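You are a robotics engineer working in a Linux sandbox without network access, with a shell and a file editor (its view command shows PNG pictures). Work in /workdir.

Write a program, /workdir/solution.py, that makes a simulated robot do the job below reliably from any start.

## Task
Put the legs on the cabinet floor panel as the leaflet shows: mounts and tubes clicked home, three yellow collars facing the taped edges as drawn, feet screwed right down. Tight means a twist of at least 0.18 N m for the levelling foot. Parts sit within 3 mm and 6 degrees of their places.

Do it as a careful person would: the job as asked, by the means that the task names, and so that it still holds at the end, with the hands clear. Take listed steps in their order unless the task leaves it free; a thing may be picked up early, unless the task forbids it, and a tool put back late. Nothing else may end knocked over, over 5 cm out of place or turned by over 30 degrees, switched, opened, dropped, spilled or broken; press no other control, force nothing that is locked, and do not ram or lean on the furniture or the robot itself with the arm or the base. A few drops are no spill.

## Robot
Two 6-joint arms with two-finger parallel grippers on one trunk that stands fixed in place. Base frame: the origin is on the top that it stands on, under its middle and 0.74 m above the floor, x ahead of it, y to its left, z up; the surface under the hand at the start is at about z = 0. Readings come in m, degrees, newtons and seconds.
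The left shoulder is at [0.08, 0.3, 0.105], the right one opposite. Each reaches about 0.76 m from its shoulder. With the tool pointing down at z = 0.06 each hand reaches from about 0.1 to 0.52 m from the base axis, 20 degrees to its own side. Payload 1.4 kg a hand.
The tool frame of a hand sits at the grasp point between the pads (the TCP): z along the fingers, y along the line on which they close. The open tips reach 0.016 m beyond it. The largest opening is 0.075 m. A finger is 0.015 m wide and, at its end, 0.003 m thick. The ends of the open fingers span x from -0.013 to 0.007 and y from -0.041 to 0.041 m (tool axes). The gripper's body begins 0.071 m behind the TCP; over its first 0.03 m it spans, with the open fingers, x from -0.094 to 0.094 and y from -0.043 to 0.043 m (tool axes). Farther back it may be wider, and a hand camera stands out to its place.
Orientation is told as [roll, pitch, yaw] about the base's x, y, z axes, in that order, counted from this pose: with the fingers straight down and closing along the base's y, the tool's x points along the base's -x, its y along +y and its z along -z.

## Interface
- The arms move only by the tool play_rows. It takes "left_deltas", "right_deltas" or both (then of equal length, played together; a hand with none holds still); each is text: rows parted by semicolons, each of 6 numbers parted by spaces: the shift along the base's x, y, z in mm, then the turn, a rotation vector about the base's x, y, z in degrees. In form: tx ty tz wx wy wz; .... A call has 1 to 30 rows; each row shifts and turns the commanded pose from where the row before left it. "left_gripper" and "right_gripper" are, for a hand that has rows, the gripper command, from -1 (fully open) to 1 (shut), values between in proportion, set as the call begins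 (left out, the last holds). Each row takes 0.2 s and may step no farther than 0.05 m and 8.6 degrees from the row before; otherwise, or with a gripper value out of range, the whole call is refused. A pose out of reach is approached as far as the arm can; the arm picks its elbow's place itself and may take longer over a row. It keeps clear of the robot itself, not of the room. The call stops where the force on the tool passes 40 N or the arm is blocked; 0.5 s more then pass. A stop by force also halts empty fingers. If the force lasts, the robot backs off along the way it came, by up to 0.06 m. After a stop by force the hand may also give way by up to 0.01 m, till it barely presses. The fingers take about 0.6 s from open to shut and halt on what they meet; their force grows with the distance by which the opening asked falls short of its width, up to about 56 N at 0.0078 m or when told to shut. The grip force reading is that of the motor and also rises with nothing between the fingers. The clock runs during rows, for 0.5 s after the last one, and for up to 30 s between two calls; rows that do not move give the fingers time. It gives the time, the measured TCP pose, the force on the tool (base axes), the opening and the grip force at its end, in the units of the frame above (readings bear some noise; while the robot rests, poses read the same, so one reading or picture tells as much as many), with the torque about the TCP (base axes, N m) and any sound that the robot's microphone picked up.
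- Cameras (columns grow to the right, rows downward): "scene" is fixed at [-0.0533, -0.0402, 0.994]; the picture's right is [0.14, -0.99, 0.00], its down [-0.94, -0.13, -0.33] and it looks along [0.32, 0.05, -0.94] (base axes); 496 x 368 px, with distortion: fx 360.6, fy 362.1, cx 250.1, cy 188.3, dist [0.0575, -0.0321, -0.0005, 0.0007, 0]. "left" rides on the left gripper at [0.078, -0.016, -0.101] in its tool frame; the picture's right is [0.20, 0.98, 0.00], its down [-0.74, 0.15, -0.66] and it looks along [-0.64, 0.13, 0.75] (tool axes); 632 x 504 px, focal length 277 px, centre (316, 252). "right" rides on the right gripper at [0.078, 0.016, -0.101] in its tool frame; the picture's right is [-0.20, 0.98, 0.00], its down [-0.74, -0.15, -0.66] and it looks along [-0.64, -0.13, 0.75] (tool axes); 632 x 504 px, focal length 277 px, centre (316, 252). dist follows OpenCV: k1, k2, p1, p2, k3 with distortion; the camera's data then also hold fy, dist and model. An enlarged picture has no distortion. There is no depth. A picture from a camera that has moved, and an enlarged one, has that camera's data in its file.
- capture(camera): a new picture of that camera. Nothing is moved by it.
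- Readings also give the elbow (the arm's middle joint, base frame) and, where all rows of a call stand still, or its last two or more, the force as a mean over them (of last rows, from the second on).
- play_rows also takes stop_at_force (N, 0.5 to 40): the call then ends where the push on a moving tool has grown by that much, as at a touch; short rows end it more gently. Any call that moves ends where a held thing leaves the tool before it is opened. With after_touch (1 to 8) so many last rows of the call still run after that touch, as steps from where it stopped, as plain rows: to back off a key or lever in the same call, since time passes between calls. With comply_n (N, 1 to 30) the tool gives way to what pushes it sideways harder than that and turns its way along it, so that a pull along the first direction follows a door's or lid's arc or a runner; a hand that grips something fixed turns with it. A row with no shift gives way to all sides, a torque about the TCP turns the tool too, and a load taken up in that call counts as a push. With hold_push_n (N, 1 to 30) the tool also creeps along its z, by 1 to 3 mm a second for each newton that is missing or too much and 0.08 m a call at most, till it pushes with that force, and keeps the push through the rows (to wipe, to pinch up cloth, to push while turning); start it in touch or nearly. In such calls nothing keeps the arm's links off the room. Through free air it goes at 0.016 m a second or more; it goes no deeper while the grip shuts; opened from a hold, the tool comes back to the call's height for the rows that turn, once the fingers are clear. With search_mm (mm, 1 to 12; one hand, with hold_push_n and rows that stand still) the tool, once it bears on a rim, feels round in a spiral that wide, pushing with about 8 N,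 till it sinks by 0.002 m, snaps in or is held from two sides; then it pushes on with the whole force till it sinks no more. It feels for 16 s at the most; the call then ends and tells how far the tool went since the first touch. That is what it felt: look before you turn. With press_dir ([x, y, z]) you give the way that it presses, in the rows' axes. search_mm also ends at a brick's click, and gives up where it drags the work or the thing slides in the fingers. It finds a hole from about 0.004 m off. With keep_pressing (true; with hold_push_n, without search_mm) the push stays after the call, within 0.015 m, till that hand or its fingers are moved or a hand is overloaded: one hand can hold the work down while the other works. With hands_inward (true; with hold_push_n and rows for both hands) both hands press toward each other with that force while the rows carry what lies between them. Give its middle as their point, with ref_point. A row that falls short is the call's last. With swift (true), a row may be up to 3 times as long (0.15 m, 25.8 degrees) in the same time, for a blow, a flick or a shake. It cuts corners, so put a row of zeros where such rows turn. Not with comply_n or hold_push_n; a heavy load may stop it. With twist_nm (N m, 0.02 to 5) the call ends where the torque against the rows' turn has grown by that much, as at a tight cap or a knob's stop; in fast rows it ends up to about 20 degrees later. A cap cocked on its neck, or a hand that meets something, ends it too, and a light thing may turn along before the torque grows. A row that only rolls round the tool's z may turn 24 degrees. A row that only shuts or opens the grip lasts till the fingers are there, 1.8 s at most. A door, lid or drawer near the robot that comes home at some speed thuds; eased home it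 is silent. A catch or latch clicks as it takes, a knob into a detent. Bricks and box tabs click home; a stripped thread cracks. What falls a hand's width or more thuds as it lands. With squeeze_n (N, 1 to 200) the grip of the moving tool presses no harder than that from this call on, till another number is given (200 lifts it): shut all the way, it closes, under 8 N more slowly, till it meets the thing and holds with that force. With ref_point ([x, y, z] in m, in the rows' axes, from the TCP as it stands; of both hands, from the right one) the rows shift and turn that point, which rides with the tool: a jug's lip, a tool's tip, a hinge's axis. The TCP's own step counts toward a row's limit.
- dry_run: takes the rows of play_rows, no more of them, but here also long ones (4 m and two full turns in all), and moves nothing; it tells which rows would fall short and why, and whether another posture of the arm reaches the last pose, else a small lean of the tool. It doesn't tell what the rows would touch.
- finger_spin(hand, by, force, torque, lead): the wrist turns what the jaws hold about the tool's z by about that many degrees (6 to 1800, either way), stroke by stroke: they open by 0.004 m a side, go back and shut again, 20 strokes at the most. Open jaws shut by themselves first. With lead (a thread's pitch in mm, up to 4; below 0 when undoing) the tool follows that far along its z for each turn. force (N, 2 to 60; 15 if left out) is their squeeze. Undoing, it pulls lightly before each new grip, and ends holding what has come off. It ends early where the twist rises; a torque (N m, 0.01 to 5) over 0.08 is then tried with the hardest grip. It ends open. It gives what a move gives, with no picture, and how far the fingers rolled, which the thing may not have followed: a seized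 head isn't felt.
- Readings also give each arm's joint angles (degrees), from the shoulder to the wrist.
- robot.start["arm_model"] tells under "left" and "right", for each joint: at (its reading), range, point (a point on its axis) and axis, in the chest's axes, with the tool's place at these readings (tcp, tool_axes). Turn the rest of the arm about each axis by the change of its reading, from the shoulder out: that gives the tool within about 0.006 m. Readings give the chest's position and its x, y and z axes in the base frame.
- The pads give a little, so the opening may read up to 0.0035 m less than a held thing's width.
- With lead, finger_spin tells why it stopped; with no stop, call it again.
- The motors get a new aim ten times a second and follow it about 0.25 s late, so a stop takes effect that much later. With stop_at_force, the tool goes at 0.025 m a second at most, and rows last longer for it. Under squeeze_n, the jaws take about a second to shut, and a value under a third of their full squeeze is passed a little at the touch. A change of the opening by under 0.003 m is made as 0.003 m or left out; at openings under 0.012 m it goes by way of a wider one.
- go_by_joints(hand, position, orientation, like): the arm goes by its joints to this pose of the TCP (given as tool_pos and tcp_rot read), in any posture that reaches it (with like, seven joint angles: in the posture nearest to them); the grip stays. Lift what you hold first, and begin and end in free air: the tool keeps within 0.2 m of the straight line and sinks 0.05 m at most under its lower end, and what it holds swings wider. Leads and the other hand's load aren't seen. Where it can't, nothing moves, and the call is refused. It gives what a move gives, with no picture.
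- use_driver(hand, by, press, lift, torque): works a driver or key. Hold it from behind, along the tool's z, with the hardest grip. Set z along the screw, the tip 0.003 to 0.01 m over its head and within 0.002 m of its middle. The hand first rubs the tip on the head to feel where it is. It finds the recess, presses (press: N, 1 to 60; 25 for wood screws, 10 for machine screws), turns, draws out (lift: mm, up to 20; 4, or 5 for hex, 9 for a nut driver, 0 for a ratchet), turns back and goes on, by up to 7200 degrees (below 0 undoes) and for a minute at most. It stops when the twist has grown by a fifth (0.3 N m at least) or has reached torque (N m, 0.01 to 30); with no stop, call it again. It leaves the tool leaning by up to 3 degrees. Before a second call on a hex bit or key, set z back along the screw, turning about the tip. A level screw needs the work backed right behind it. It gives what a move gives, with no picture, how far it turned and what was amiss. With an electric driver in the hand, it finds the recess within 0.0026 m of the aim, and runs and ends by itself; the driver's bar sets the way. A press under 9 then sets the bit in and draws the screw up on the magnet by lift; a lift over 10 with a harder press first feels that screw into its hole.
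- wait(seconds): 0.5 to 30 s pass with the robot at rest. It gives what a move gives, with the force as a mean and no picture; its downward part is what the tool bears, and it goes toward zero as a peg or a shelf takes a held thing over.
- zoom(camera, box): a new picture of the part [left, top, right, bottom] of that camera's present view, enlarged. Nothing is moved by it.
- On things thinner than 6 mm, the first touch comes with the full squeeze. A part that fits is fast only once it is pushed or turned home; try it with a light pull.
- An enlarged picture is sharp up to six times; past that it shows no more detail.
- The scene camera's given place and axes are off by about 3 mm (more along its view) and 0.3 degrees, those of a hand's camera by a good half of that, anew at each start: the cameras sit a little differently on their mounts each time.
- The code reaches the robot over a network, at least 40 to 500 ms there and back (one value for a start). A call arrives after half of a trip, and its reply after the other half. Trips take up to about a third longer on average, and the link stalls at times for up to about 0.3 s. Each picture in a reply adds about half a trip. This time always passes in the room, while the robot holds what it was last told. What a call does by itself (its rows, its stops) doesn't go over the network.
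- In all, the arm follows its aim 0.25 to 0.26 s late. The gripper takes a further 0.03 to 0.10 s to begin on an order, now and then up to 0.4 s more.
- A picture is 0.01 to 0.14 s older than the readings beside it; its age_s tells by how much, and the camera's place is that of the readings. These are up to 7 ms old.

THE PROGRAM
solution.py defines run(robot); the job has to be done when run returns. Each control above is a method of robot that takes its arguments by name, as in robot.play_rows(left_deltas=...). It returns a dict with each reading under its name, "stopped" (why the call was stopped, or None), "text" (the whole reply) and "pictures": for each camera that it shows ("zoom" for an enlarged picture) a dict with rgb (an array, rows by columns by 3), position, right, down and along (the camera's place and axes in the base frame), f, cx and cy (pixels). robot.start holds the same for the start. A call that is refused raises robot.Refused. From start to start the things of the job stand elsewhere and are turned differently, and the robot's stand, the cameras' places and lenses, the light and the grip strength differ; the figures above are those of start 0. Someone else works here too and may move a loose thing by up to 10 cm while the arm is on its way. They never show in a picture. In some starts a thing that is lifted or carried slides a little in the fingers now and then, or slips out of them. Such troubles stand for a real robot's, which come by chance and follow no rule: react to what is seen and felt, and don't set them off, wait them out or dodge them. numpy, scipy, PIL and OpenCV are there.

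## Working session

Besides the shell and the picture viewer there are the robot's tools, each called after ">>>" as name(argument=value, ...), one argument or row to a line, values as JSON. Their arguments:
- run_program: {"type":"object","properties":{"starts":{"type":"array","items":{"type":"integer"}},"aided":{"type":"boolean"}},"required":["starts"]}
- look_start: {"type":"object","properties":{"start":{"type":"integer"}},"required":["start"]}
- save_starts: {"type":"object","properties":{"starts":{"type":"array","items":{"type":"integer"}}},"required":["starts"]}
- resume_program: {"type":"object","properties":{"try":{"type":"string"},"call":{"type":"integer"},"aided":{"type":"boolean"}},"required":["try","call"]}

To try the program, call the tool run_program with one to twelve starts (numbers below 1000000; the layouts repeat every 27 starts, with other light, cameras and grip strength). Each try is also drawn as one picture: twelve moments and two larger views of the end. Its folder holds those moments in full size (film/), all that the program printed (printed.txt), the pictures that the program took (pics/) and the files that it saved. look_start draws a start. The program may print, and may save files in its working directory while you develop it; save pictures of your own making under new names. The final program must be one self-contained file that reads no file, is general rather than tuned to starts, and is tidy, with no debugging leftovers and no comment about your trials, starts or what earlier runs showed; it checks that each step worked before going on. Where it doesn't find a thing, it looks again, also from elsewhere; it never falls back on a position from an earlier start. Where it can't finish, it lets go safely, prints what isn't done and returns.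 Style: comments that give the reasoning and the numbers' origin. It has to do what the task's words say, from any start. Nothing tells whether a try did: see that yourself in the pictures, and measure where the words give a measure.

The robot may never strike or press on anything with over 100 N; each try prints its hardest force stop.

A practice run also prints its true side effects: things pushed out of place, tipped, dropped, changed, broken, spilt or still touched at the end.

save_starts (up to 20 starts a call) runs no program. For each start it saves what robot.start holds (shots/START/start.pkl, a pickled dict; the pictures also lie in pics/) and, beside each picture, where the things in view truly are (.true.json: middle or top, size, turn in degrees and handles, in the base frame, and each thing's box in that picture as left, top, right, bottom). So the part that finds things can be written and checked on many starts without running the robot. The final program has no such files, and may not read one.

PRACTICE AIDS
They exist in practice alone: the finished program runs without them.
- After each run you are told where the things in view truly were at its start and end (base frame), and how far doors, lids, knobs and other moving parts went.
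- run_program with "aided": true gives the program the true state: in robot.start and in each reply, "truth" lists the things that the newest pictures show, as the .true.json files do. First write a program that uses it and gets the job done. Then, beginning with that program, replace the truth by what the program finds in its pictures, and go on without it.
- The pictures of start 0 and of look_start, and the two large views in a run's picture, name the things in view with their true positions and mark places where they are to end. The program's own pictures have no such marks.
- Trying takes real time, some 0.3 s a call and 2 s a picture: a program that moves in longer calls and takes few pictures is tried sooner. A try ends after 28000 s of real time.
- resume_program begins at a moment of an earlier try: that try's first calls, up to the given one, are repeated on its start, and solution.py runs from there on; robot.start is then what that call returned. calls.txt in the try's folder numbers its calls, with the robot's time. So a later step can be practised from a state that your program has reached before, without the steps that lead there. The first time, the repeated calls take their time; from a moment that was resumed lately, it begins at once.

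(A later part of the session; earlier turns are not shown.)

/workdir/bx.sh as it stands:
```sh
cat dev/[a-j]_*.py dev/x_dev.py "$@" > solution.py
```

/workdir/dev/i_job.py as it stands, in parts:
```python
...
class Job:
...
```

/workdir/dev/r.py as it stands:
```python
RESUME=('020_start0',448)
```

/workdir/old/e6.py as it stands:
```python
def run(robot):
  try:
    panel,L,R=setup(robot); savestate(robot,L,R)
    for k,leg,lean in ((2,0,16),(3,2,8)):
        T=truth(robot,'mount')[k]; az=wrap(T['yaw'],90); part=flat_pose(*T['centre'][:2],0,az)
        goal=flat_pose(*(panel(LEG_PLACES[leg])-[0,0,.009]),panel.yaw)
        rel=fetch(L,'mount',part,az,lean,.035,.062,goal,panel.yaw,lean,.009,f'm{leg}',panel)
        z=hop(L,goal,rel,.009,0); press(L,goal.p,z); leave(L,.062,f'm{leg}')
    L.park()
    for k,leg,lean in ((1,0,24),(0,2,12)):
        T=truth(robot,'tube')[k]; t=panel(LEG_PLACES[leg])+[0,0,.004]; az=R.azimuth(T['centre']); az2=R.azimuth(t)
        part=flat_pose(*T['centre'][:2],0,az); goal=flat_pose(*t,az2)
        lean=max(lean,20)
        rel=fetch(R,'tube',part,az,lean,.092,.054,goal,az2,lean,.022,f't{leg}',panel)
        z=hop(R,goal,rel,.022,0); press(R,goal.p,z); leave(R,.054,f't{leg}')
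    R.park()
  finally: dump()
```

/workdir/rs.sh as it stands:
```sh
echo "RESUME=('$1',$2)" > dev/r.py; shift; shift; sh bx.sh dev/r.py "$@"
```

```bash
cd /workdir; cat dev/h_plan.py dev/e0.py dev/e6.py; ls runs; cat lg.sh
```

```text
# How each kind is held and where it goes. Lengths in m, from the part's origin or the table.
#   grasp: the TCP's height on the part; the fingertips, 0.016 beyond it, then clear what is below.
#   opening: about 0.01 a side more than its width.   width: what the fingers read on it.
#   turns: the tool's azimuths on it that meet round, bare wall.   period: its symmetry.
#   seat: its height when home.   entry: how far above home it meets the rim that it goes into.
Handling = collections.namedtuple("Handling", "grasp opening width turns period seat entry")
HANDLING = {
    "mount": Handling(0.035, 0.062, 0.0422, list(range(0, 360, 10)), 90, 0.009, 0.009),
    "tube": Handling(0.092, 0.054, 0.0343, list(range(0, 360, 10)), 10, 0.022, 0.022),
    "collar": Handling(0.0195, 0.062, 0.0415, [a + b for a in (0, 180) for b in range(-30, 31, 10)], 360, 0.084, 0.042),
    "foot": Handling(0.036, 0.072, 0.0525, list(range(0, 360, 10)), 10, 0.1, 0.026),
}
# As the leaflet draws it: the two collars at the FRONT tape face it, the far one at the END tape faces that.
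COLLAR_YAWS = {0: 90.0, 2: 0.0, 3: 0.0}
LEANS = (-30, -20, -10, 0, 8, 15, 20, 25, 30, 35, 42, 50)
HOVER = 0.04      # from this far above its grasp the open fingers clear any part's top
# (x, y, radius, top) of the arms' shoulders, the camera's pole and its foot.
ROBOT_POSTS = [(0.06, 0.3, 0.035, 0.12), (0.06, -0.3, 0.035, 0.12), (0, 0, 0.025, 1.0), (0, 0, 0.048, 0.06)]

Move = collections.namedtuple("Move", "cost arm part grasp goal leg")


def filled(box):
    """Points at most 15 mm apart throughout a solid with two rings of four corners."""
    corners = box[[0, 1, 3, 2, 4, 5, 7, 6]].reshape(2, 2, 2, 3)
    for axis in range(3):
        low, high = np.take(corners, 0, axis), np.take(corners, 1, axis)
        corners = np.linspace(low, high, int(np.linalg.norm(high - low, axis=-1).max() / 0.015) + 2, axis=axis)
    return corners.reshape(-1, 3)


def hand_points(arm, gap):
    """The fingers, the gripper's body, the wrist and the camera, in the tool's frame."""
    wrist, camera = prism(rectangle(-35, 35, -35, 35), -190, -130), prism(rectangle(-19, 19, -19, 19), -34, 4)
    return np.vstack([filled(box) for box in hand_solids(gap) + [wrist, arm.lens_place(camera)]])


def posts_of(part):
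    """Upright cylinders (x, y, radius, top) that hold a part."""
    x, y, _ = part.middle()
    base, top = part.pose.p[2], part.pose.p[2] + HEIGHTS[part.kind]
    return {"mount": [(x, y, 0.036, base + 0.013), (x, y, 0.023, top)], "tube": [(x, y, 0.021, top)],
            "collar": [(x, y, 0.03, top)], "foot": [(x, y, 0.027, top)]}[part.kind]


def shortfall(have, want, unit):
    return (max(want - have, 0.0) / unit) ** 2


class Bench:
    """What is known of the table: the panel, the parts on it and off it, and other things."""

    def __init__(self, panel):
        self.panel = panel
        self.fitted = [{} for _ in LEG_PLACES]    # for each leg, kind: pose in the panel's frame
        self.loose = []
        self.clutter = np.zeros((len(MAP_X), len(MAP_Y)))

    def seat(self, kind, leg):
        yaw = COLLAR_YAWS[leg] if kind == "collar" else 0.0
        return self.panel * flat_pose(*LEG_PLACES[leg, :2], HANDLING[kind].seat - PANEL_TOP, yaw)

    def height(self, kind, leg):
        """How far (m) a fitted part stands above its place."""
        return self.fitted[leg][kind].p[2] + PANEL_TOP - HANDLING[kind].seat

    def open_legs(self, kind):
        return [leg for leg in (COLLAR_YAWS if kind == "collar" else range(4)) if kind not in self.fitted[leg]]

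    def fitted_parts(self, but_leg=None):
        return [Part(kind, self.panel * pose) for leg, parts in enumerate(self.fitted) if leg != but_leg
                for kind, pose in parts.items()]

    def pieces(self):
        """The panel with all that is fitted to it, as pieces in its own frame, from the back to the front."""
        solids = {"black": [], "yellow": []}
        for leg, parts in enumerate(self.fitted):
            if not parts:
                solids["black"] += [prism(circle(1000 * HOLE_RADIUS, *1000 * hole[:2]), 0, 0) for hole in HOLES[4 * leg:4 * leg + 4]]
            for kind, pose in parts.items():    # a mount's pegs are out of sight
                solids[COLOURS[kind]] += [pose(solid) for solid in SHAPES[kind][:2 if kind == "mount" else None]]
        return [("white", [PANEL_FACE])] + [piece for piece in solids.items() if piece[1]]

    def posts(self, but_part=None, but_leg=None):
        parts = [part for part in self.loose if part is not but_part] + self.fitted_parts(but_leg)
        return np.array(ROBOT_POSTS + [post for part in parts for post in posts_of(part)])

    def clearance(self, points, posts, floor_weight=1.0):
        """How far (m) the points stay from what is known, and how far above what may be there."""
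        aside = np.hypot(points[:, 0, None] - posts[:, 0], points[:, 1, None] - posts[:, 1]) - posts[:, 2]
        local = self.panel.inv()(points)
        known = min(np.maximum(aside, points[:, 2, None] - posts[:, 3]).min(), floor_weight * points[:, 2].min(),
                    np.maximum(np.abs(local[:, :2]).max(1) - PANEL_SHAPE.max(), floor_weight * local[:, 2]).min())
        cells = np.clip(np.round((points[:, :2] - [MAP_X[0], MAP_Y[0]]) / CELL).astype(int), 0, np.array(self.clutter.shape) - 1)
        heights = self.clutter[cells[:, 0], cells[:, 1]]
        return known, np.where(heights > 0, points[:, 2] - heights, 1.0).min()

    def stance_cost(self, arm, pose, rise, points, posts):
        """How awkward it is to work with the tool at a pose and up to rise above it; inf if it can't be."""
        # The top is tried a little farther out, to leave room for corrections.
        top = pose.raised(rise).shifted(about_z(arm.azimuth(pose.p)) @ [0.008, 0, 0])
        if min(arm.kin.margin(arm.kin.inverse(end)) for end in (top, pose)) < -5:
            return np.inf
        # Heights over the table are known better than distances aside, and a touch there is harmless.
        known, unknown = self.clearance(pose(points), posts, floor_weight=5.0)
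        if known < 0.002:
            return np.inf
        low = arm.kin.solve(pose)
        margin = min(arm.kin.margin(low), arm.kin.margin(arm.kin.solve(top)))
        own = arm.own_clearance(low) if margin > 2 else -1.0
        if own < 0:
            return np.inf
        return (shortfall(margin, 10, 6) + shortfall(own, 0.012, 0.004) + shortfall(known, 0.013, 0.005)
                + min(shortfall(unknown, 0.005, 0.01), 8.0))

    def stances(self, arms, kind, pose, rise, posts, turns=range(0, 360, 10)):
        """Costs of holding a part at a pose, by arm, lean and tens of degrees of azimuth on the part."""
        costs = np.full((len(arms), len(LEANS), 36), np.inf)
        for a, arm in enumerate(arms):
            points = hand_points(arm, HANDLING[kind].opening)
            for turn in turns if norm(pose.p - arm.kin.base) < 0.68 else ():
                askew = abs(wrap(pose.yaw + turn - arm.azimuth(pose.p)))
                for b, lean in enumerate(LEANS if askew < 115 else ()):
                    cost = self.stance_cost(arm, pose * grasp_on(kind, turn, lean), rise, points, posts)
                    costs[a, b, turn // 10] = cost + (lean / 35) ** 2 + (askew / 80) ** 2
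        return costs

    def resting_places(self, part):
        """Where a part could be set down on the way: on the panel between the legs, or on bare mat."""
        places = [self.panel([x, y, 0]) for x in (-0.08, -0.04, 0, 0.04) for y in (-0.08, -0.04, 0, 0.04, 0.08)
                  if min(abs(x), abs(y)) < 0.02]
        places += [self.panel([x, y, -PANEL_TOP]) for x in np.arange(-0.13, 0.1, 0.06) for y in (-0.19, 0.19)]
        places += [self.panel([-0.19, y, -PANEL_TOP]) for y in (-0.1, -0.05, 0, 0.05)] + [part.pose.p]
        ring, posts = np.c_[circle(0.038, count=12), np.full(12, 0.01)], self.posts(part)
        return [place for place in places if min(self.clearance(place + ring, posts, 5.0)) > 0.003]

    def next_move(self, arms, kind, banned):
        """The best move toward fitting the parts of a kind, or None; banned(arm, part, grasp) is left out."""
        handling = HANDLING[kind]
        parts, legs = [part for part in self.loose if part.kind == kind], self.open_legs(kind)
        takes = [self.stances(arms, kind, part.pose, HOVER, self.posts(part), handling.turns) for part in parts]
        for part, take in zip(parts, takes):
            for a, b, k in zip(*np.nonzero(np.isfinite(take))):
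                take[a, b, k] += 2 * over_rib(kind, 10 * k) + 20 * banned(arms[a], part.pose * grasp_on(kind, 10 * k, LEANS[b]))
        puts = [self.stances(arms, kind, self.seat(kind, leg), handling.entry + 0.012, self.posts(but_leg=leg)) for leg in legs]

        def move(take, put, part, goal, leg):
            cost, (a, b, turn, more) = cheapest(take, put, handling)
            return Move(cost, arms[a], part, grasp_on(kind, turn, LEANS[b]), goal * flat_pose(0, 0, 0, more), leg)

        direct = {(i, j): move(takes[i], puts[j], parts[i], self.seat(kind, leg), leg)
                  for i in range(len(parts)) for j, leg in enumerate(legs)}
        if not direct:
            return None
        # Parts are dealt to legs so that few need a second move, and the easiest goes first.
        count = min(len(parts), len(legs))
        deals = [list(zip(some, order)) for some in itertools.combinations(range(len(parts)), count)
                 for order in itertools.permutations(range(len(legs)), count)]
        deal = min(deals, key=lambda pairs: sum(min(direct[pair].cost, 9.0) for pair in pairs))
        best = min((direct[pair] for pair in deal), key=lambda found: found.cost)
        if best.cost > 5.0:    # else no two moves would be better
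            for i, j in deal:
                for place in self.resting_places(parts[i]):
                    rests = self.stances(arms, kind, Pose(place), HOVER, self.posts(parts[i]), range(0, 360, 10))
                    for yaw in range(0, handling.period, 10):
                        rest = np.roll(rests, -yaw // 10, axis=2)
                        first = move(takes[i], rest, parts[i], flat_pose(*place, yaw), None)
                        cost = first.cost + cheapest(rest, puts[j], handling)[0] + 2.0
                        if cost < best.cost:
                            best = first._replace(cost=cost)
                if best.cost < 8.0:
                    break
        return best if np.isfinite(best.cost) else None

    def route(self, arm, goal, points, posts, lowest):
        """Postures up, across and down to a pose, at the height that keeps the points clearest."""
        def column(pose, start):
            postures = [start]
            for height in np.arange(0.02, 0.3 - pose.p[2], 0.02):
                posture = arm.within_reach(pose.raised(height))
                if posture is None:
                    break
                postures.append(posture)
            return postures

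        end = arm.within_reach(goal, 1.0)
        if end is None:
            return None
        up, down, best = column(arm.pose, arm.posture()), column(goal, end), (np.inf, None)
        for height in np.arange(lowest, 0.3, 0.02):
            rise, fall = (postures[:max(round((height - pose.p[2]) / 0.02), 0) + 1]
                          for postures, pose in ((up, arm.pose), (down, goal)))
            across = arm.between(rise[-1], fall[-1])
            # On the way the arm trails and sags by up to 0.015 m.
            gaps = [self.clearance(arm.kin.true_pose(q)(points), posts) for q in across]
            cost = 3 * height + max(shortfall(known, 0.03, 0.01) + min(shortfall(unknown, 0.02, 0.02), 4) for known, unknown in gaps)
            if cost < best[0] and min(known for known, _ in gaps) > 0:
                best = (cost, (rise[1:], across, fall[-2::-1] if len(fall) > 1 else []))
            if cost < 3 * height + 0.05:
                break
        return best[1]


def over_rib(kind, turn):
    """A mount has ribs on its diagonals, up to 0.012 m below its rim."""
    return kind == "mount" and abs(wrap(turn, 90)) > 10


def grasp_on(kind, turn, lean):
    """The tool's pose in the part's frame."""
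    return tool_pose((0, 0, HANDLING[kind].grasp + 0.006 * over_rib(kind, turn)), turn, lean)


def cheapest(take, put, handling):
    """The least cost of one grasp at both ends, and its arm, lean, turn and the part's extra turn."""
    extras = range(0, 360, handling.period)
    turns = np.array(handling.turns) // 10 % 36
    costs = np.array([(take + np.roll(put, -extra // 10, axis=2))[:, :, turns] for extra in extras])
    e, a, b, k = np.unravel_index(costs.argmin(), costs.shape)
    return costs.min(), (a, b, 10 * turns[k], extras[e])

def truth(job,leg,arm=None):
    at=job.bench.panel(LEG_PLACES[leg])+[.006,.007,0]; seen={}
    for cam in ([arm.side] if arm else ['scene']):
        for t in job.link.call('capture',camera=cam)['truth']:
            if norm((np.array(t['centre'])-at)[:2])<.03: seen[t['name'][-5:]]=(np.round(np.array(t['centre'])*1000).astype(int).tolist(),[round(1000*z) for z in t['foot_top_z']],t['yaw'],t['tilt'])
    log('      T',sorted(seen.items()))
def st(tag,arm): log('  ',tag,1000*arm.pose.p,'F',arm.force,'M',arm.torque,arm.gap)
def hold_tube(job,leg):
    arm,grasp,_=job.stance_at('tube',leg); 
    job.travel(arm,(job.bench.seat('tube',leg)*grasp).raised(.04),.054)
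    panel=job.sight_panel(arm,leg)[0]; t=panel*job.bench.fitted[leg]['tube']; t=flat_pose(*t.p,panel.yaw)*grasp
    arm.settle(t.raised(.03)); arm.line(t,.008); arm.settle(t); arm.grip(0); st('grip',arm); return arm,t

def hold_foot(job,leg,sq=200):
    arm,grasp,_=job.stance_at('foot',leg); 
    job.travel(arm,(job.bench.seat('foot',leg)*grasp).raised(.045),.072)
    panel=job.sight_panel(arm,leg)[0]; t=panel*job.bench.fitted[leg]['foot']; t=flat_pose(*t.p,panel.yaw)*grasp
    arm.settle(t.raised(.03)); arm.line(t,.008); arm.settle(t); arm.grip(0,sq); st('grip',arm); return arm,t
def wiggle(job,leg,arm,d):
    for a in (.004,.007,.010,.013):
        v=np.r_[np.array(d)*a,0,0,0]
        arm.play([v/2,v/2,STILL,STILL,STILL,-v/2,-v/2,-v/2,STILL,v/2,STILL,STILL]); st('wiggle %g'%a,arm)
        if arm.reply.get('heard'): log(arm.reply['text'][-300:]); break
    truth(job,leg,arm)

def pull(job,leg,arm,n=3):
    z=arm.pose.p[2]; done=0
    for i in range(8):
        arm.shift(.003); done+=.003; st('pull',arm)
        if arm.force[2]<-7 or arm.pose.p[2]>z+n*.001: break
    truth(job,leg,arm); arm.shift(-done)
def pr(job,leg,arm):
    c=job.link.clicks; arm.sink(.002); arm.press(job.bench.seat('foot',leg).p,lambda: job.link.clicks>c); truth(job,leg,arm); return job.link.clicks>c

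def popit(job,leg,arm,d):
    c=job.link.clicks
    for a in (.008,.011,.014,.017,.02):
        v=np.r_[np.array(d)*a,0,0,0]
        arm.play([v/2,v/2,STILL,STILL,STILL,-v/2,-v/2,-v/2,STILL,v/2,STILL,STILL]); st('wiggle %g'%a,arm)
        if job.link.clicks<c: break
    truth(job,leg,arm)

def truth(job,leg,arm=None):
    at=job.bench.panel(LEG_PLACES[leg])+[.006,.007,0]; seen={}
    for cam in ([arm.side] if arm else ['scene']):
        for t in job.link.call('capture',camera=cam)['truth']:
            if norm((np.array(t['centre'])-at)[:2])<.03: seen[t['name'][-5:]]=(np.round(np.array(t['centre'])*1000).astype(int).tolist(),[round(1000*z) for z in t['foot_top_z']],t['yaw'],t['tilt'])
    log('      T',sorted(seen.items()))
def st(tag,arm): log('  ',tag,1000*arm.pose.p,'F',arm.force,'M',arm.torque,arm.gap)
def hold_tube(job,leg):
    arm,grasp,_=job.stance_at('tube',leg); 
    job.travel(arm,(job.bench.seat('tube',leg)*grasp).raised(.04),.054)
    panel=job.sight_panel(arm,leg)[0]; t=panel*job.bench.fitted[leg]['tube']; t=flat_pose(*t.p,panel.yaw)*grasp
    arm.settle(t.raised(.03)); arm.line(t,.008); arm.settle(t); arm.grip(0); st('grip',arm); return arm,t

def hold_foot(job,leg,sq=200):
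    arm,grasp,_=job.stance_at('foot',leg); 
    job.travel(arm,(job.bench.seat('foot',leg)*grasp).raised(.045),.072)
    panel=job.sight_panel(arm,leg)[0]; t=panel*job.bench.fitted[leg]['foot']; t=flat_pose(*t.p,panel.yaw)*grasp
    arm.settle(t.raised(.03)); arm.line(t,.008); arm.settle(t); arm.grip(0,sq); st('grip',arm); return arm,t
def wiggle(job,leg,arm,d):
    for a in (.004,.007,.010,.013):
        v=np.r_[np.array(d)*a,0,0,0]
        arm.play([v/2,v/2,STILL,STILL,STILL,-v/2,-v/2,-v/2,STILL,v/2,STILL,STILL]); st('wiggle %g'%a,arm)
        if arm.reply.get('heard'): log(arm.reply['text'][-300:]); break
    truth(job,leg,arm)

def pull(job,leg,arm,n=3):
    z=arm.pose.p[2]; done=0
    for i in range(8):
        arm.shift(.003); done+=.003; st('pull',arm)
        if arm.force[2]<-7 or arm.pose.p[2]>z+n*.001: break
    truth(job,leg,arm); arm.shift(-done)
def pr(job,leg,arm):
    c=job.link.clicks; arm.sink(.002); arm.press(job.bench.seat('foot',leg).p,lambda: job.link.clicks>c); truth(job,leg,arm); return job.link.clicks>c

def popit(job,leg,arm,d):
    c=job.link.clicks
    for a in (.008,.011,.014,.017,.02):
        v=np.r_[np.array(d)*a,0,0,0]
        arm.play([v/2,v/2,STILL,STILL,STILL,-v/2,-v/2,-v/2,STILL,v/2,STILL,STILL]); st('wiggle %g'%a,arm)
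        if job.link.clicks<c: break
    truth(job,leg,arm)

def resumed(job):
    lg=job.let_go
    def let(arm):
        lg(arm); leg=int(np.argmin([norm((job.bench.panel(l)-arm.pose.p)[:2]) for l in LEG_PLACES])); truth(job,leg,arm)
    job.let_go=let
    for i in range(4): job.advance('foot'); checkpoint(job)
    for leg in job.tight: truth(job,leg)
    job.unscrew(sorted(job.tight)[0]); checkpoint(job)
    job.work()
002_start0
003_start0
004_start0
004_start3
004_start6
005_start0
006_start0
007_start0
008_start0
009_start0
010_start0
010_start4
011_start0
012_start0
013_start0
014_start0
015_start0
016_start1
016_start7
017_start1
017_start12
017_start19
017_start2
017_start4
017_start7
018_start1
019_start0
020_start0
021_start0
022_start0
023_start0
024_start0
025_start0
026_start0
d=$(ls -d runs/* | tail -1); [ -n "$1" ] && d=$(ls -d runs/$1* | tail -1)
grep -v settle $d/log.txt | sed 's/az.lean.roll//; s/  */ /g' | cut -c1-${2:-170}
```

```bash
cd /workdir; cat dev/c_holes.py dev/d_fit.py dev/g_survey.py
```

```text
# The panel's frame lies in the middle of its top face; -x points to the FRONT tape and -y to
# the END tape. Sizes are measured in hand-camera pictures.
PANEL_TOP = 0.018
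LEG_PLACES = np.array([[0.088, -0.092, 0], [0.088, 0.092, 0], [-0.088, -0.092, 0], [-0.088, 0.092, 0]])
PEG_PLACES = 0.016 * np.array([[1, 1, 0], [-1, 1, 0], [-1, -1, 0], [1, -1, 0]])
HOLES = (LEG_PLACES[:, None] + PEG_PLACES).reshape(-1, 3)
HOLE_RADIUS = 0.004
TAPES = np.array([point for along in np.linspace(-0.04, 0.04, 17) for point in ([-0.115, along, 0], [along, -0.115, 0])])


def dark_spots(view):
    """Middles (pixels) of the dark spots that have a hole's size if they lie on the panel."""
    grey = cv2.cvtColor(view.rgb, cv2.COLOR_RGB2GRAY).astype(np.float32)
    widest = int(2.6 * HOLE_RADIUS * view.f / (view.pose.p[2] - PANEL_TOP)) + 5
    paper = cv2.morphologyEx(cv2.GaussianBlur(grey, (0, 0), 1.0), cv2.MORPH_CLOSE, np.ones((widest | 1,) * 2))
    dark = (grey < 0.72 * paper) & (paper > 60)
    _, _, stats, middles = cv2.connectedComponentsWithStats(dark.astype(np.uint8))
    stats, middles = stats[1:], middles[1:]
    rays = view.rays(middles)
    depth = (view.pose.p[2] - PANEL_TOP) / np.maximum(-rays[:, 2], 1e-3)
    area = np.pi * (HOLE_RADIUS * view.f / depth) ** 2 * np.maximum(-rays[:, 2], 1e-3)
    good = (stats[:, 4] > 0.5 * area) & (stats[:, 4] < 1.7 * area + 8) & (stats[:, 4] > 6)
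    good &= (stats[:, 4] > 0.5 * stats[:, 2] * stats[:, 3]) & view.inside(middles, stats[:, 2:4].max(1)[:, None] / 2 + 1)
    return middles[good]


def vote_for_panel(view, panel, reach, turns):
    """The panel's pose that puts most holes on dark spots, up to reach (m) from the given one."""
    ground, best = view.on_plane(dark_spots(view), PANEL_TOP), (4.0, None)
    # Each pairing of a spot with a hole proposes a shift; the right one suits many other pairs.
    for turn in turns:
        turned = panel.turned_about(panel.p, about_z(turn))
        shifts = (ground[:, None] - turned(HOLES)).reshape(-1, 3)
        shifts = shifts[np.linalg.norm(shifts, axis=1) < reach]
        if len(shifts):
            votes = np.exp(-((shifts[:, None] - shifts) ** 2).sum(2) / 0.007 ** 2).sum(1)
            if votes.max() > best[0]:
                best = (votes.max(), turned.shifted(shifts[votes.argmax()]))
    return best[1]


def match_holes(view, panel, reach):
    """The camera's pose from the panel's holes, which lie up to reach (m) from where expected.

    Returns the pose and the matrix that weighs a twist from it, or None."""
    spots, holes = dark_spots(view), panel(HOLES)
    seen = vote_for_panel(view, panel, reach, range(-12, 13, 2))
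    if seen is None:
        return None
    pose, loose = panel * seen.inv() * view.pose, np.r_[[1 / 0.02] * 3, [1 / 0.06] * 3]
    for tolerance in (0.014, 0.012, 0.008, 0.004, 0.002, 0.001):
        gaps = np.linalg.norm(view.project(holes, pose)[:, None] - spots, axis=2)
        hit = gaps.min(1) < tolerance * view.f / np.linalg.norm(holes - pose.p, axis=1)
        if hit.sum() < 7:
            return None
        targets, start = spots[gaps.argmin(1)[hit]], pose
        fit = least_squares(lambda x: np.r_[(view.project(holes[hit], start.nudged(x)) - targets).ravel(), 0.1 * loose * x],
                            np.zeros(6), loss="soft_l1")
        pose = start.nudged(fit.x)
    if np.sqrt(np.mean(fit.fun[:-6] ** 2)) > 0.4 or hit.reshape(4, 4).any(1).sum() < 3:
        return None
    # Spots are found to 0.15 px; what the arm's model can't explain is 0.35 mm and 0.08 degrees.
    covariance = np.linalg.inv(fit.jac.T @ fit.jac) * 0.15 ** 2 + np.diag([0.00035] * 3 + [0.0014] * 3) ** 2
    return pose, np.linalg.cholesky(np.linalg.inv(covariance)).T


def panel_in(view, guess):
    """The panel's pose anywhere within 0.25 m of the guess; the yellow tapes tell its sides."""
    panel = vote_for_panel(view, guess, 0.25, range(-90, 90, 2))
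    if panel is None:
        return None
    # The holes look the same after half a turn, and nearly so after a quarter.
    turned = [panel.turned_about(panel.p, about_z(turn)) for turn in (0, 90, 180, 270)]
    yellow = [sample(shade(view, "yellow"), view.project(pose(TAPES))[None]).mean() for pose in turned]
    return turned[int(np.argmax(yellow))]


OUTLINE_STEP = 0.002


def prism(outline, z0, z1):
    """Corners (m) of an upright convex solid; the arguments are in mm."""
    outline = np.asarray(outline, float)
    return np.vstack([np.c_[outline, np.full(len(outline), z)] for z in (z0, z1)]) / 1000


def circle(radius, x=0.0, y=0.0, start=0.0, end=360.0, count=36):
    angles = np.radians(np.linspace(start, end, count, endpoint=end - start < 360))
    return np.c_[x + radius * np.cos(angles), y + radius * np.sin(angles)]


def rectangle(x0, x1, y0, y1):
    return np.array([[x0, y0], [x1, y0], [x1, y1], [x0, y1]], float)


def lathe(*profile, x=0.0, y=0.0):
    """A convex turned solid from (radius, z) pairs in mm."""
    return np.vstack([np.c_[circle(radius, x, y), np.full(36, z)] for radius, z in profile]) / 1000


def hull_of(pixels):
    """Indices of a point set's outline, clockwise in the picture."""
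    return cv2.convexHull(pixels.astype(np.float32), returnPoints=False)[:, 0]


def cover(view, solids, grow=0):
    """Mask of the pixels that convex solids (corners in the base frame) cover."""
    mask = np.zeros(view.rgb.shape[:2], np.uint8)
    for solid in solids:
        depth = view.depth(solid)
        if depth.max() > 0.02:
            pixels = np.clip(view.project(solid[depth > 0.01]), -20000, 20000)
            cv2.fillConvexPoly(mask, np.round(pixels[hull_of(pixels)] * 8).astype(np.int32), 1, shift=3)
    return cv2.dilate(mask, np.ones((2 * grow + 1,) * 2)) if grow else mask


def outline(view, solids, pose):
    """Points (in the part's frame) along its silhouette, with their outward normals in the picture."""
    points, normals, hulls = [], [], []
    for solid in solids:
        solid = solid[view.depth(pose(solid)) > 0.03]
        if len(solid) < 3:
            continue
        pixels = view.project(pose(solid))
        order = hull_of(pixels)
        corners, pixels = solid[order], pixels[order]
        hulls.append(pixels)
        steps, sides = np.roll(corners, -1, 0) - corners, np.roll(pixels, -1, 0) - pixels
        run = np.r_[0, np.cumsum(np.linalg.norm(sides, axis=1))]
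        stride = OUTLINE_STEP * view.scale(pose(corners.mean(0)))
        at = np.arange(stride / 2, run[-1], stride)
        k = np.searchsorted(run, at, side="right") - 1
        length = (run[k + 1] - run[k])[:, None]
        points.append(corners[k] + steps[k] * (at - run[k])[:, None] / length)
        normals.append(sides[k][:, ::-1] * [1, -1] / length)
    points, normals = np.vstack([np.empty((0, 3))] + points), np.vstack([np.empty((0, 2))] + normals)
    shown = view.inside(view.project(pose(points)), 4)
    points, normals = points[shown], normals[shown]
    # A point is on the silhouette if the spot just outside it belongs to none of the solids.
    beyond, free = view.project(pose(points)) + 1.5 * normals, np.ones(len(points), bool)
    for pixels in hulls:
        outward = (np.roll(pixels, -1, 0) - pixels)[:, ::-1] * [1, -1]
        free &= (beyond @ outward.T > (pixels * outward).sum(1)).any(1)
    return points[free], normals[free]


def sample(image, pixels):
    grid = pixels.astype(np.float32).reshape(-1, pixels.shape[-2], 2)
    return cv2.remap(image, grid, None, cv2.INTER_LINEAR, borderMode=cv2.BORDER_REPLICATE).reshape(pixels.shape[:-1])


def shade(view, colour):
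    """A picture in which a thing of this colour is higher than what surrounds it.

    Logarithms make the edges equally strong in light and in shadow."""
    if colour not in view.shades:
        red, green, blue = np.log(cv2.GaussianBlur(view.rgb.astype(np.float32), (0, 0), 0.7) + 8).transpose(2, 0, 1)
        view.shades[colour] = {"black": -green, "white": (red + blue) / 2, "yellow": red - blue}[colour]
    return view.shades[colour]


def find_edges(view, colour, pixels, normals, reach):
    """Along each normal, the offset (pixels) of the best fall in shade, and the fall's height."""
    offsets = np.arange(-reach - 1.0, reach + 1.5, 0.5)
    line = np.mean([sample(shade(view, colour), (pixels + side * normals[:, ::-1] * [1, -1])[:, None]
                           + offsets[:, None] * normals[:, None]) for side in (-1.5, 0, 1.5)], axis=0)
    # The place is taken from plain brightness: in logarithms it would lean to the dark side.
    fall = line[:, :-4] - line[:, 4:]
    k = (fall * np.exp(-(offsets[2:-2] / (1.5 * reach)) ** 2)).argmax(1)
    rows = np.arange(len(k))[:, None]
    near = np.clip(k[:, None] + np.arange(-2, 7), 0, len(offsets) - 1)
    plain = line[rows, near] if colour == "yellow" else np.exp(line[rows, near] * (-1 if colour == "black" else 1))
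    slope = np.abs(np.diff(plain, axis=1)) ** 2 + 1e-9
    middles = (offsets[near[:, 1:]] + offsets[near[:, :-1]]) / 2
    return (slope * middles).sum(1) / slope.sum(1), fall[rows[:, 0], k]


def edge_support(view, colour, pixels, normals, width):
    """0 to 1 at each pixel: how clearly the shade falls across it along the normal."""
    image = shade(view, colour)
    fall = sample(image, pixels - width * normals) - sample(image, pixels + width * normals)
    return np.clip(fall / 0.35, -0.3, 1.0)


def visible_outlines(view, pieces, pose, hidden):
    """For each (colour, solids) of a thing, the outline that neither the mask nor a later piece hides."""
    found = []
    for colour, solids in pieces[::-1]:
        points, normals = outline(view, solids, pose)
        columns, rows = np.round(view.project(pose(points))).astype(int).T
        good = hidden[rows, columns] == 0
        if good.any():
            found.append((view, colour, points[good], normals[good]))
        if len(pieces) > 1:
            hidden = hidden | cover(view, [pose(solid) for solid in solids], 2)
    return found


def sweep_outline(outlines, pose, twists, width):
    """For each twist of the thing, the number of outline points within width (m) of an edge."""
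    turns = Rotation.from_rotvec(twists[:, 3:]).as_matrix() @ pose.R
    score = np.zeros(len(twists))
    for view, colour, points, normals in outlines:
        every = len(points) // 60 + 1
        moved = points[::every] @ turns.transpose(0, 2, 1) + (pose.p + twists[:, :3])[:, None]
        score += every * edge_support(view, colour, view.project(moved), normals[::every],
                                      max(1.2, width * view.scale(pose.p))).sum(1)
    return score


def fit_outline(views, pieces, pose, freedom, others=(), sweep=(), slack=0.00012):
    """Refine a thing's pose so that its silhouette lies on the pictures' edges.

    freedom: rows of twists (about the thing's origin), each one standard deviation long.
    others: solids that hide the thing or merge with it.
    sweep: rows of freedom to be searched first, over three deviations either way.
    slack: how well (m) the model and the cameras' poses can be expected to agree.
    Returns the pose, the share of the visible silhouette that lies on an edge, and its length (m)."""
    start, x = pose, np.zeros(len(freedom))
    masks = [view.hidden | cover(view, others, int(0.001 * view.scale(pose.p)) + 1) for view in views]

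    def outlines_at(where):
        return [found for view, mask in zip(views, masks) for found in visible_outlines(view, pieces, where, mask)]

    if sweep:
        outlines, span, width = outlines_at(pose), 3.0, 0.0025
        for _ in range(3):
            trials = np.tile(x, (9 ** len(sweep), 1))
            trials[:, list(sweep)] += list(itertools.product(np.linspace(-span, span, 9), repeat=len(sweep)))
            score = sweep_outline(outlines, start, trials @ freedom, width) - 0.1 * (trials ** 2).sum(1)
            x, span, width = trials[score.argmax()], span / 3, width / 2
    for reach in (0.003, 0.0015, 0.001, 0.001):
        pose, rows, misses, strong = start.nudged(x @ freedom), [], [], []
        for view, colour, points, normals in outlines_at(pose):
            pixels, scale = view.project(pose(points)), view.scale(pose.p)
            offsets, heights = find_edges(view, colour, pixels, normals, max(2, round((reach + slack) * scale)))
            noise = 0.2 + slack * scale    # pixels
            moves = [view.project(pose.nudged(0.01 * twist)(points)) - pixels for twist in freedom]
            rows.append((np.array(moves) * normals).sum(2).T / 0.01 / noise)
            misses.append(offsets / noise)
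            strong.append(np.clip(heights / 0.3, 0, 1) * (heights > 0.08))
        if sum(map(len, rows)) < 12:
            return start, 0.0, 0.0
        rows, misses, strong = np.vstack(rows), np.concatenate(misses), np.concatenate(strong)
        step = np.zeros(len(x))
        for tolerance in (6.0, 4.0, 2.5, 2.0, 2.0):
            weights = 0.3 * strong / (1 + ((misses - rows @ step) / tolerance) ** 2) ** 2
            step = np.linalg.solve(rows.T * weights @ rows + np.eye(len(x)), rows.T * weights @ misses - x)
        x = x + step
    share = float(np.mean(strong * (np.abs(misses - rows @ step) < 2.5)))
    return start.nudged(x @ freedom), share, len(rows) * OUTLINE_STEP


def freedom_about(pose, frame, shifts, turns):
    """Twists of a thing that may shift (mm) along and turn (degrees) about a frame's axes."""
    rows = [np.r_[axis * size / 1000, 0, 0, 0] for axis, size in zip(frame.R.T, shifts)]
    for axis, size in zip(frame.R.T, turns):
        turn = axis * np.radians(size)
        rows.append(np.r_[np.cross(turn, pose.p - frame.p), turn])
    return np.array(rows)


# The table is mapped in cells of 4 mm, over all that the hands can reach.
CELL = 0.004
MAP_X, MAP_Y = np.arange(-0.1, 0.8, CELL), np.arange(-0.6, 0.7, CELL)
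# Each kind's radius (mm) at these heights (m) when it stands on the table.
LEVELS = (0.008, 0.02, 0.032, 0.05, 0.07, 0.095)
PROFILES = {"mount": (26, 22, 22, 0, 0, 0), "foot": (13, 13, 26, 0, 0, 0), "tube": (18,) * 6,
            "collar": (24, 0, 0, 0, 0, 0)}
# The arms' base plates and the scene camera's pole.
ROBOT_STANDS = [prism(rectangle(24, 96, y - 100, y + 100), 0, 20) for y in (300, -300)] + [prism(circle(45), 0, 20)]


class Part:
    def __init__(self, kind, pose):
        self.kind, self.pose = kind, pose

    def pieces(self):
        return [(COLOURS[self.kind], SHAPES[self.kind])]

    def solids(self):
        return [self.pose(solid) for solid in SHAPES[self.kind]]

    def middle(self):
        return self.pose([-0.009 * (self.kind == "collar"), 0, HEIGHTS[self.kind] / 2])


def solids_of(parts):
    return [solid for part in parts for solid in part.solids()]


def colour_masks(view):
    """Where a picture shows the green mat, and black and yellow things.

    Ratios of colours hold in sun and shadow: in logarithms the mat's green exceeds its red and
    blue by 0.14 to 0.27 and that of grey things by under 0.08; yellow has 0.8 more red than blue."""
    if not view.masks:
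        red, green, blue = np.log(cv2.GaussianBlur(view.rgb.astype(np.float32), (0, 0), 1.2) + 6).transpose(2, 0, 1)
        yellow = red - blue > 0.75
        mat = (green - (red + blue) / 2 > 0.12) & ~yellow & (view.hidden == 0)
        level = np.median(green[mat]) if mat.any() else 4.4
        view.masks = {"mat": mat & (green > level - 1.6), "yellow": yellow,
                      "black": (green < level - 1.6) | (~mat & ~yellow & (green < level - 0.25))}
    return view.masks


def on_level(view, image, z):
    """A picture laid on the map's cells at a height; 0 where they are out of view."""
    camera = np.array([[view.f, 0, view.centre[0]], [0, view.f, view.centre[1]], [0, 0, 1]]) @ view.pose.R.T
    mapping = camera @ np.c_[[0, CELL, 0], [CELL, 0, 0], [MAP_X[0], MAP_Y[0], z] - view.pose.p]
    laid = cv2.warpPerspective(image.astype(np.float32), mapping, (len(MAP_Y), len(MAP_X)),
                               flags=cv2.INTER_LINEAR | cv2.WARP_INVERSE_MAP)
    depth = mapping[2, 0] * np.arange(len(MAP_Y)) + mapping[2, 1] * np.arange(len(MAP_X))[:, None] + mapping[2, 2]
    return laid * (depth > 0.04)


def footprints(solids, border):
    """The map's cells that lie under the solids or within the border (m) of them."""
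    under = np.zeros((len(MAP_X), len(MAP_Y)), np.uint8)
    for solid in solids:
        cells = (solid[:, 1::-1] - [MAP_Y[0], MAP_X[0]]) / CELL
        cv2.fillConvexPoly(under, np.round(cells[hull_of(cells)]).astype(np.int32), 1)
    return cv2.dilate(under, np.ones((2 * round(border / CELL) + 1,) * 2)) > 0


def disc_mean(grid, inner, outer):
    """The mean of a map over a ring (radii in mm) round each cell."""
    radii = 1000 * CELL * np.hypot(*np.mgrid[-12:13, -12:13])
    ring = ((radii >= inner) & (radii <= outer)).astype(np.float32)
    return cv2.filter2D(grid, -1, ring / ring.sum())


def likely_places(views, others, on_panel):
    """(score, x, y, z, kind), best first: places where all pictures show a kind's colour within
    its shape, and some show another just round it."""
    def laid(view, mask, z):
        return np.where(on_panel, on_level(view, mask, z + PANEL_TOP), on_level(view, mask, z))

    votes = {colour: np.zeros((len(LEVELS), len(MAP_X), len(MAP_Y)), np.float32) for colour in ("black", "yellow")}
    seen = np.zeros_like(votes["black"])
    for view in views:
        masks, clear = colour_masks(view), (view.hidden | cover(view, others, 1)) == 0
        for level, z in enumerate(LEVELS):
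            seen[level] += laid(view, clear, z)
            for colour in votes:
                votes[colour][level] += laid(view, masks[colour] & clear, z)
    places, robot = [], footprints(ROBOT_STANDS, 0.015) | (MAP_X[:, None] < 0.03)
    for kind in PROFILES:
        full = (votes[COLOURS[kind]] / (seen + 0.1)) ** 2
        if kind == "collar":    # its ring is filled in
            full[0] = cv2.morphologyEx(full[0], cv2.MORPH_CLOSE, cv2.getStructuringElement(cv2.MORPH_ELLIPSE, (13, 13)))
        within = np.mean([disc_mean(grid, 0, r - 3) for grid, r in zip(full, PROFILES[kind]) if r], axis=0)
        around = np.mean([disc_mean(grid, r + 4 if r else 0, max(r + 14, 30)) for grid, r in zip(full, PROFILES[kind])], axis=0)
        score = within - around
        peaks = (score == cv2.dilate(score, np.ones((7, 7)))) & (score > 0.15) & ~robot
        places += [(score[i, j], MAP_X[i], MAP_Y[j], PANEL_TOP * on_panel[i, j], kind) for i, j in zip(*np.nonzero(peaks))]
    return sorted(places, reverse=True)


def clearest(views, part, others, count):
    """The views that show most pixels of a part."""
    def pixels(view):
        if not view.inside(view.project(part.middle())) or view.depth(part.middle()) < 0.06:
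            return 0.0
        shown = cover(view, part.solids())
        clear = shown & ~(view.hidden | cover(view, others))
        return clear.sum() * (clear.sum() / (shown.sum() + 1)) ** 3

    worth = np.array([pixels(view) for view in views])
    return [views[i] for i in np.argsort(-worth)[:count] if worth[i] > 60]


def fit_standing(views, part, others, spread, turns=(0,), slack=0.0005):
    """Fit a part that stands within 3 spreads (mm) of its pose; returns the share and length seen."""
    fits = []
    for turn in turns:
        pose = part.pose.turned_about(part.middle(), about_z(turn))
        freedom = freedom_about(pose, pose, (spread, spread, 0.5), (0.1, 0.1, 8))
        sweep = (0, 1, 5) if part.kind in ("mount", "collar") else (0, 1)
        fits.append(fit_outline(views, part.pieces(), pose, freedom, others, sweep, slack))
    part.pose, share, length = max(fits, key=lambda fit: fit[1])
    return share, length


def find_parts(views, wanted, panel, others):
    """Parts that stand on the table or the panel, of the kinds in the list, apart from the known solids."""
    found, tried = [], []
    places = likely_places(views, others, footprints([panel(PANEL_SHAPE)], 0))
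    for _, x, y, z, kind in places[:80]:
        spot, missing = np.array([x, y, z]), list(wanted)
        for part in found:
            missing.remove(part.kind)
        if kind not in missing or any(norm(spot - other) < 0.02 for other in tried) \
                or any(norm(spot - part.pose.p) < 0.038 for part in found):
            continue
        tried.append(spot)
        # Every kind that is likely about here is tried; its outline and its fill decide.
        known, rivals = others + solids_of(found), []
        for score, x, y, z, rival in places:
            if np.hypot(x - spot[0], y - spot[1]) < 0.015:
                part = Part(rival, flat_pose(x, y, z))
                part.pose = part.pose.shifted((part.pose.p - part.middle()) * [1, 1, 0])
                turns = {"mount": (0, 45), "collar": range(0, 360, 45)}.get(rival, (0,))
                share, length = fit_standing(clearest(views, part, known, 3), part, known, 3, turns)
                if share > 0.5 and share + score > 1.22 and length > 0.1:
                    rivals.append((share + score, part))
        best = max(rivals, key=lambda rival: rival[0], default=(0, None))[1]
        if best and best.kind in missing:
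            found.append(best)
    for part in found:
        known = others + solids_of(other for other in found if other is not part)
        fit_standing(clearest(views, part, known, 4), part, known, 1)
    return found


def is_gone(view, part, others):
    """Whether a picture shows bare mat in a part's place. Glare, or an arm in the way, proves nothing."""
    if view.depth(part.middle()) < 0.06 or not view.inside(view.project(part.middle())):
        return False
    place = cover(view, part.solids())
    shown = (place & ~(view.hidden | cover(view, others, 2))) > 0
    if shown.sum() < max(150, 0.4 * place.sum()):
        return False
    slack = 2 * int(0.003 * view.scale(part.middle())) + 1
    bare = cv2.erode(colour_masks(view)["mat"].astype(np.uint8), np.ones((slack, slack)))
    return bare[shown].mean() > 0.35


def clutter_heights(views, known):
    """How high (m) things that aren't among the known solids may stand on each cell.

    A spot is empty if some picture shows the mat through it."""
    heights = np.full((len(MAP_X), len(MAP_Y)), np.inf, np.float32)
    for view in views:
        mat = cv2.erode(colour_masks(view)["mat"].astype(np.uint8), np.ones((5, 5)))
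        for z in np.arange(0.0, 0.091, 0.015):
            heights[(on_level(view, mat, z) > 0.9) & (heights > z)] = z
    heights[footprints(known, 0.012)] = 0
    plates = footprints(ROBOT_STANDS, 0.03)
    heights[plates] = np.minimum(heights[plates], 0.02)
    # What was never seen through (leaflets, the room beyond the mat) is taken to be the taller
    # the wider it is: it rises about as steeply as the leaflet leans.
    inside = CELL * cv2.distanceTransform(np.isinf(heights).astype(np.uint8), cv2.DIST_L2, 5)
    heights = np.where(inside > 0, 0.09 + 2.0 * np.maximum(inside - 0.03, 0), heights).astype(np.float32)
    return cv2.dilate(cv2.morphologyEx(heights, cv2.MORPH_OPEN, np.ones((3, 3))), np.ones((5, 5)))
```

```bash
cd /workdir; python3 - <<'E'
s=open('dev/e6.py').read()
s=s.replace("""    lg=job.let_go
    def let(arm):
        lg(arm); leg""","""    lg=Job.let_go
    def let(job,arm):
        lg(job,arm); leg""").replace("    job.let_go=let","    Job.let_go=let")
open('dev/e6.py','w').write(s)
E
tail -12 dev/e6.py; sh rs.sh 020_start0 448 dev/e6.py; nproc
```

```text
        if job.link.clicks<c: break
    truth(job,leg,arm)

def resumed(job):
    lg=Job.let_go
    def let(job,arm):
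        lg(job,arm); leg=int(np.argmin([norm((job.bench.panel(l)-arm.pose.p)[:2]) for l in LEG_PLACES])); truth(job,leg,arm)
    Job.let_go=let
    for i in range(4): job.advance('foot'); checkpoint(job)
    for leg in job.tight: truth(job,leg)
    job.unscrew(sorted(job.tight)[0]); checkpoint(job)
    job.work()
2
```

>>> resume_program(
  try="020_start0",
  call=448,
  aided=true,
)

```text
start 0: the program ran to its end; ended at 2147 s after 796 calls; force stops 0; side effects: none; picture: runs/027_start0/film.png
truly, at the start (base frame, m): cabinet floor panel middle [0.29, 0.059, 0.009], turned -91.0 degrees; plinth collar middle [0.395, 0.244, 0.012], turned -62.0 degrees; plinth collar middle [0.449, 0.342, 0.012], turned -95.0 degrees; plinth collar middle [0.487, 0.123, 0.012], turned -31.0 degrees; leg mount middle [0.197, 0.241, 0.018], turned -85.0 degrees; leg tube middle [0.374, -0.122, 0.052], turned -87.0 degrees; levelling foot middle [0.104, -0.063, 0.021], turned -75.0 degrees; leg mount middle [0.163, 0.356, 0.018], turned -104.0 degrees; leg tube middle [0.382, -0.211, 0.052], turned -77.0 degrees; levelling foot middle [0.182, -0.191, 0.021], turned -87.0 degrees; leg mount middle [0.292, 0.246, 0.018], turned -81.0 degrees; leg tube middle [0.502, -0.155, 0.052], turned -104.0 degrees; levelling foot middle [0.278, -0.144, 0.021], turned -61.0 degrees; leg mount middle [0.286, 0.344, 0.018], turned -104.0 degrees; leg tube middle [0.485, -0.247, 0.052], turned -69.0 degrees; levelling foot middle [0.297, -0.257, 0.021], turned -83.0 degrees
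truly, at the end (base frame, m): cabinet floor panel middle [0.29, 0.058, 0.009], turned -89.0 degrees; plinth collar middle [0.2, -0.04, 0.096], turned -50.0 degrees; plinth collar middle [0.195, 0.149, 0.096], turned -89.0 degrees; plinth collar middle [0.381, -0.041, 0.096], turned -1.0 degrees; leg mount middle [0.378, 0.152, 0.027], turned -89.0 degrees; leg tube middle [0.378, 0.152, 0.074], turned -56.0 degrees; levelling foot middle [0.202, 0.149, 0.121], turned -6.0 degrees; leg mount middle [0.202, 0.149, 0.027], turned -179.0 degrees; leg tube middle [0.205, -0.035, 0.074], turned -27.0 degrees; levelling foot middle [0.205, -0.035, 0.121], turned 100.0 degrees; leg mount middle [0.205, -0.035, 0.027], turned -179.0 degrees; leg tube middle [0.202, 0.149, 0.074], turned -47.0 degrees; levelling foot middle [0.378, 0.152, 0.121], turned -170.0 degrees; leg mount middle [0.381, -0.032, 0.027], turned 91.0 degrees; leg tube middle [0.381, -0.032, 0.074], turned -34.0 degrees; levelling foot middle [0.381, -0.032, 0.121], turned 23.0 degrees
Looking again: stopped in row 13 (right hand): the held thing left the tool; the commanded pose is now the measured one.
Looking again: the fingers missed a fitted foot.
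```

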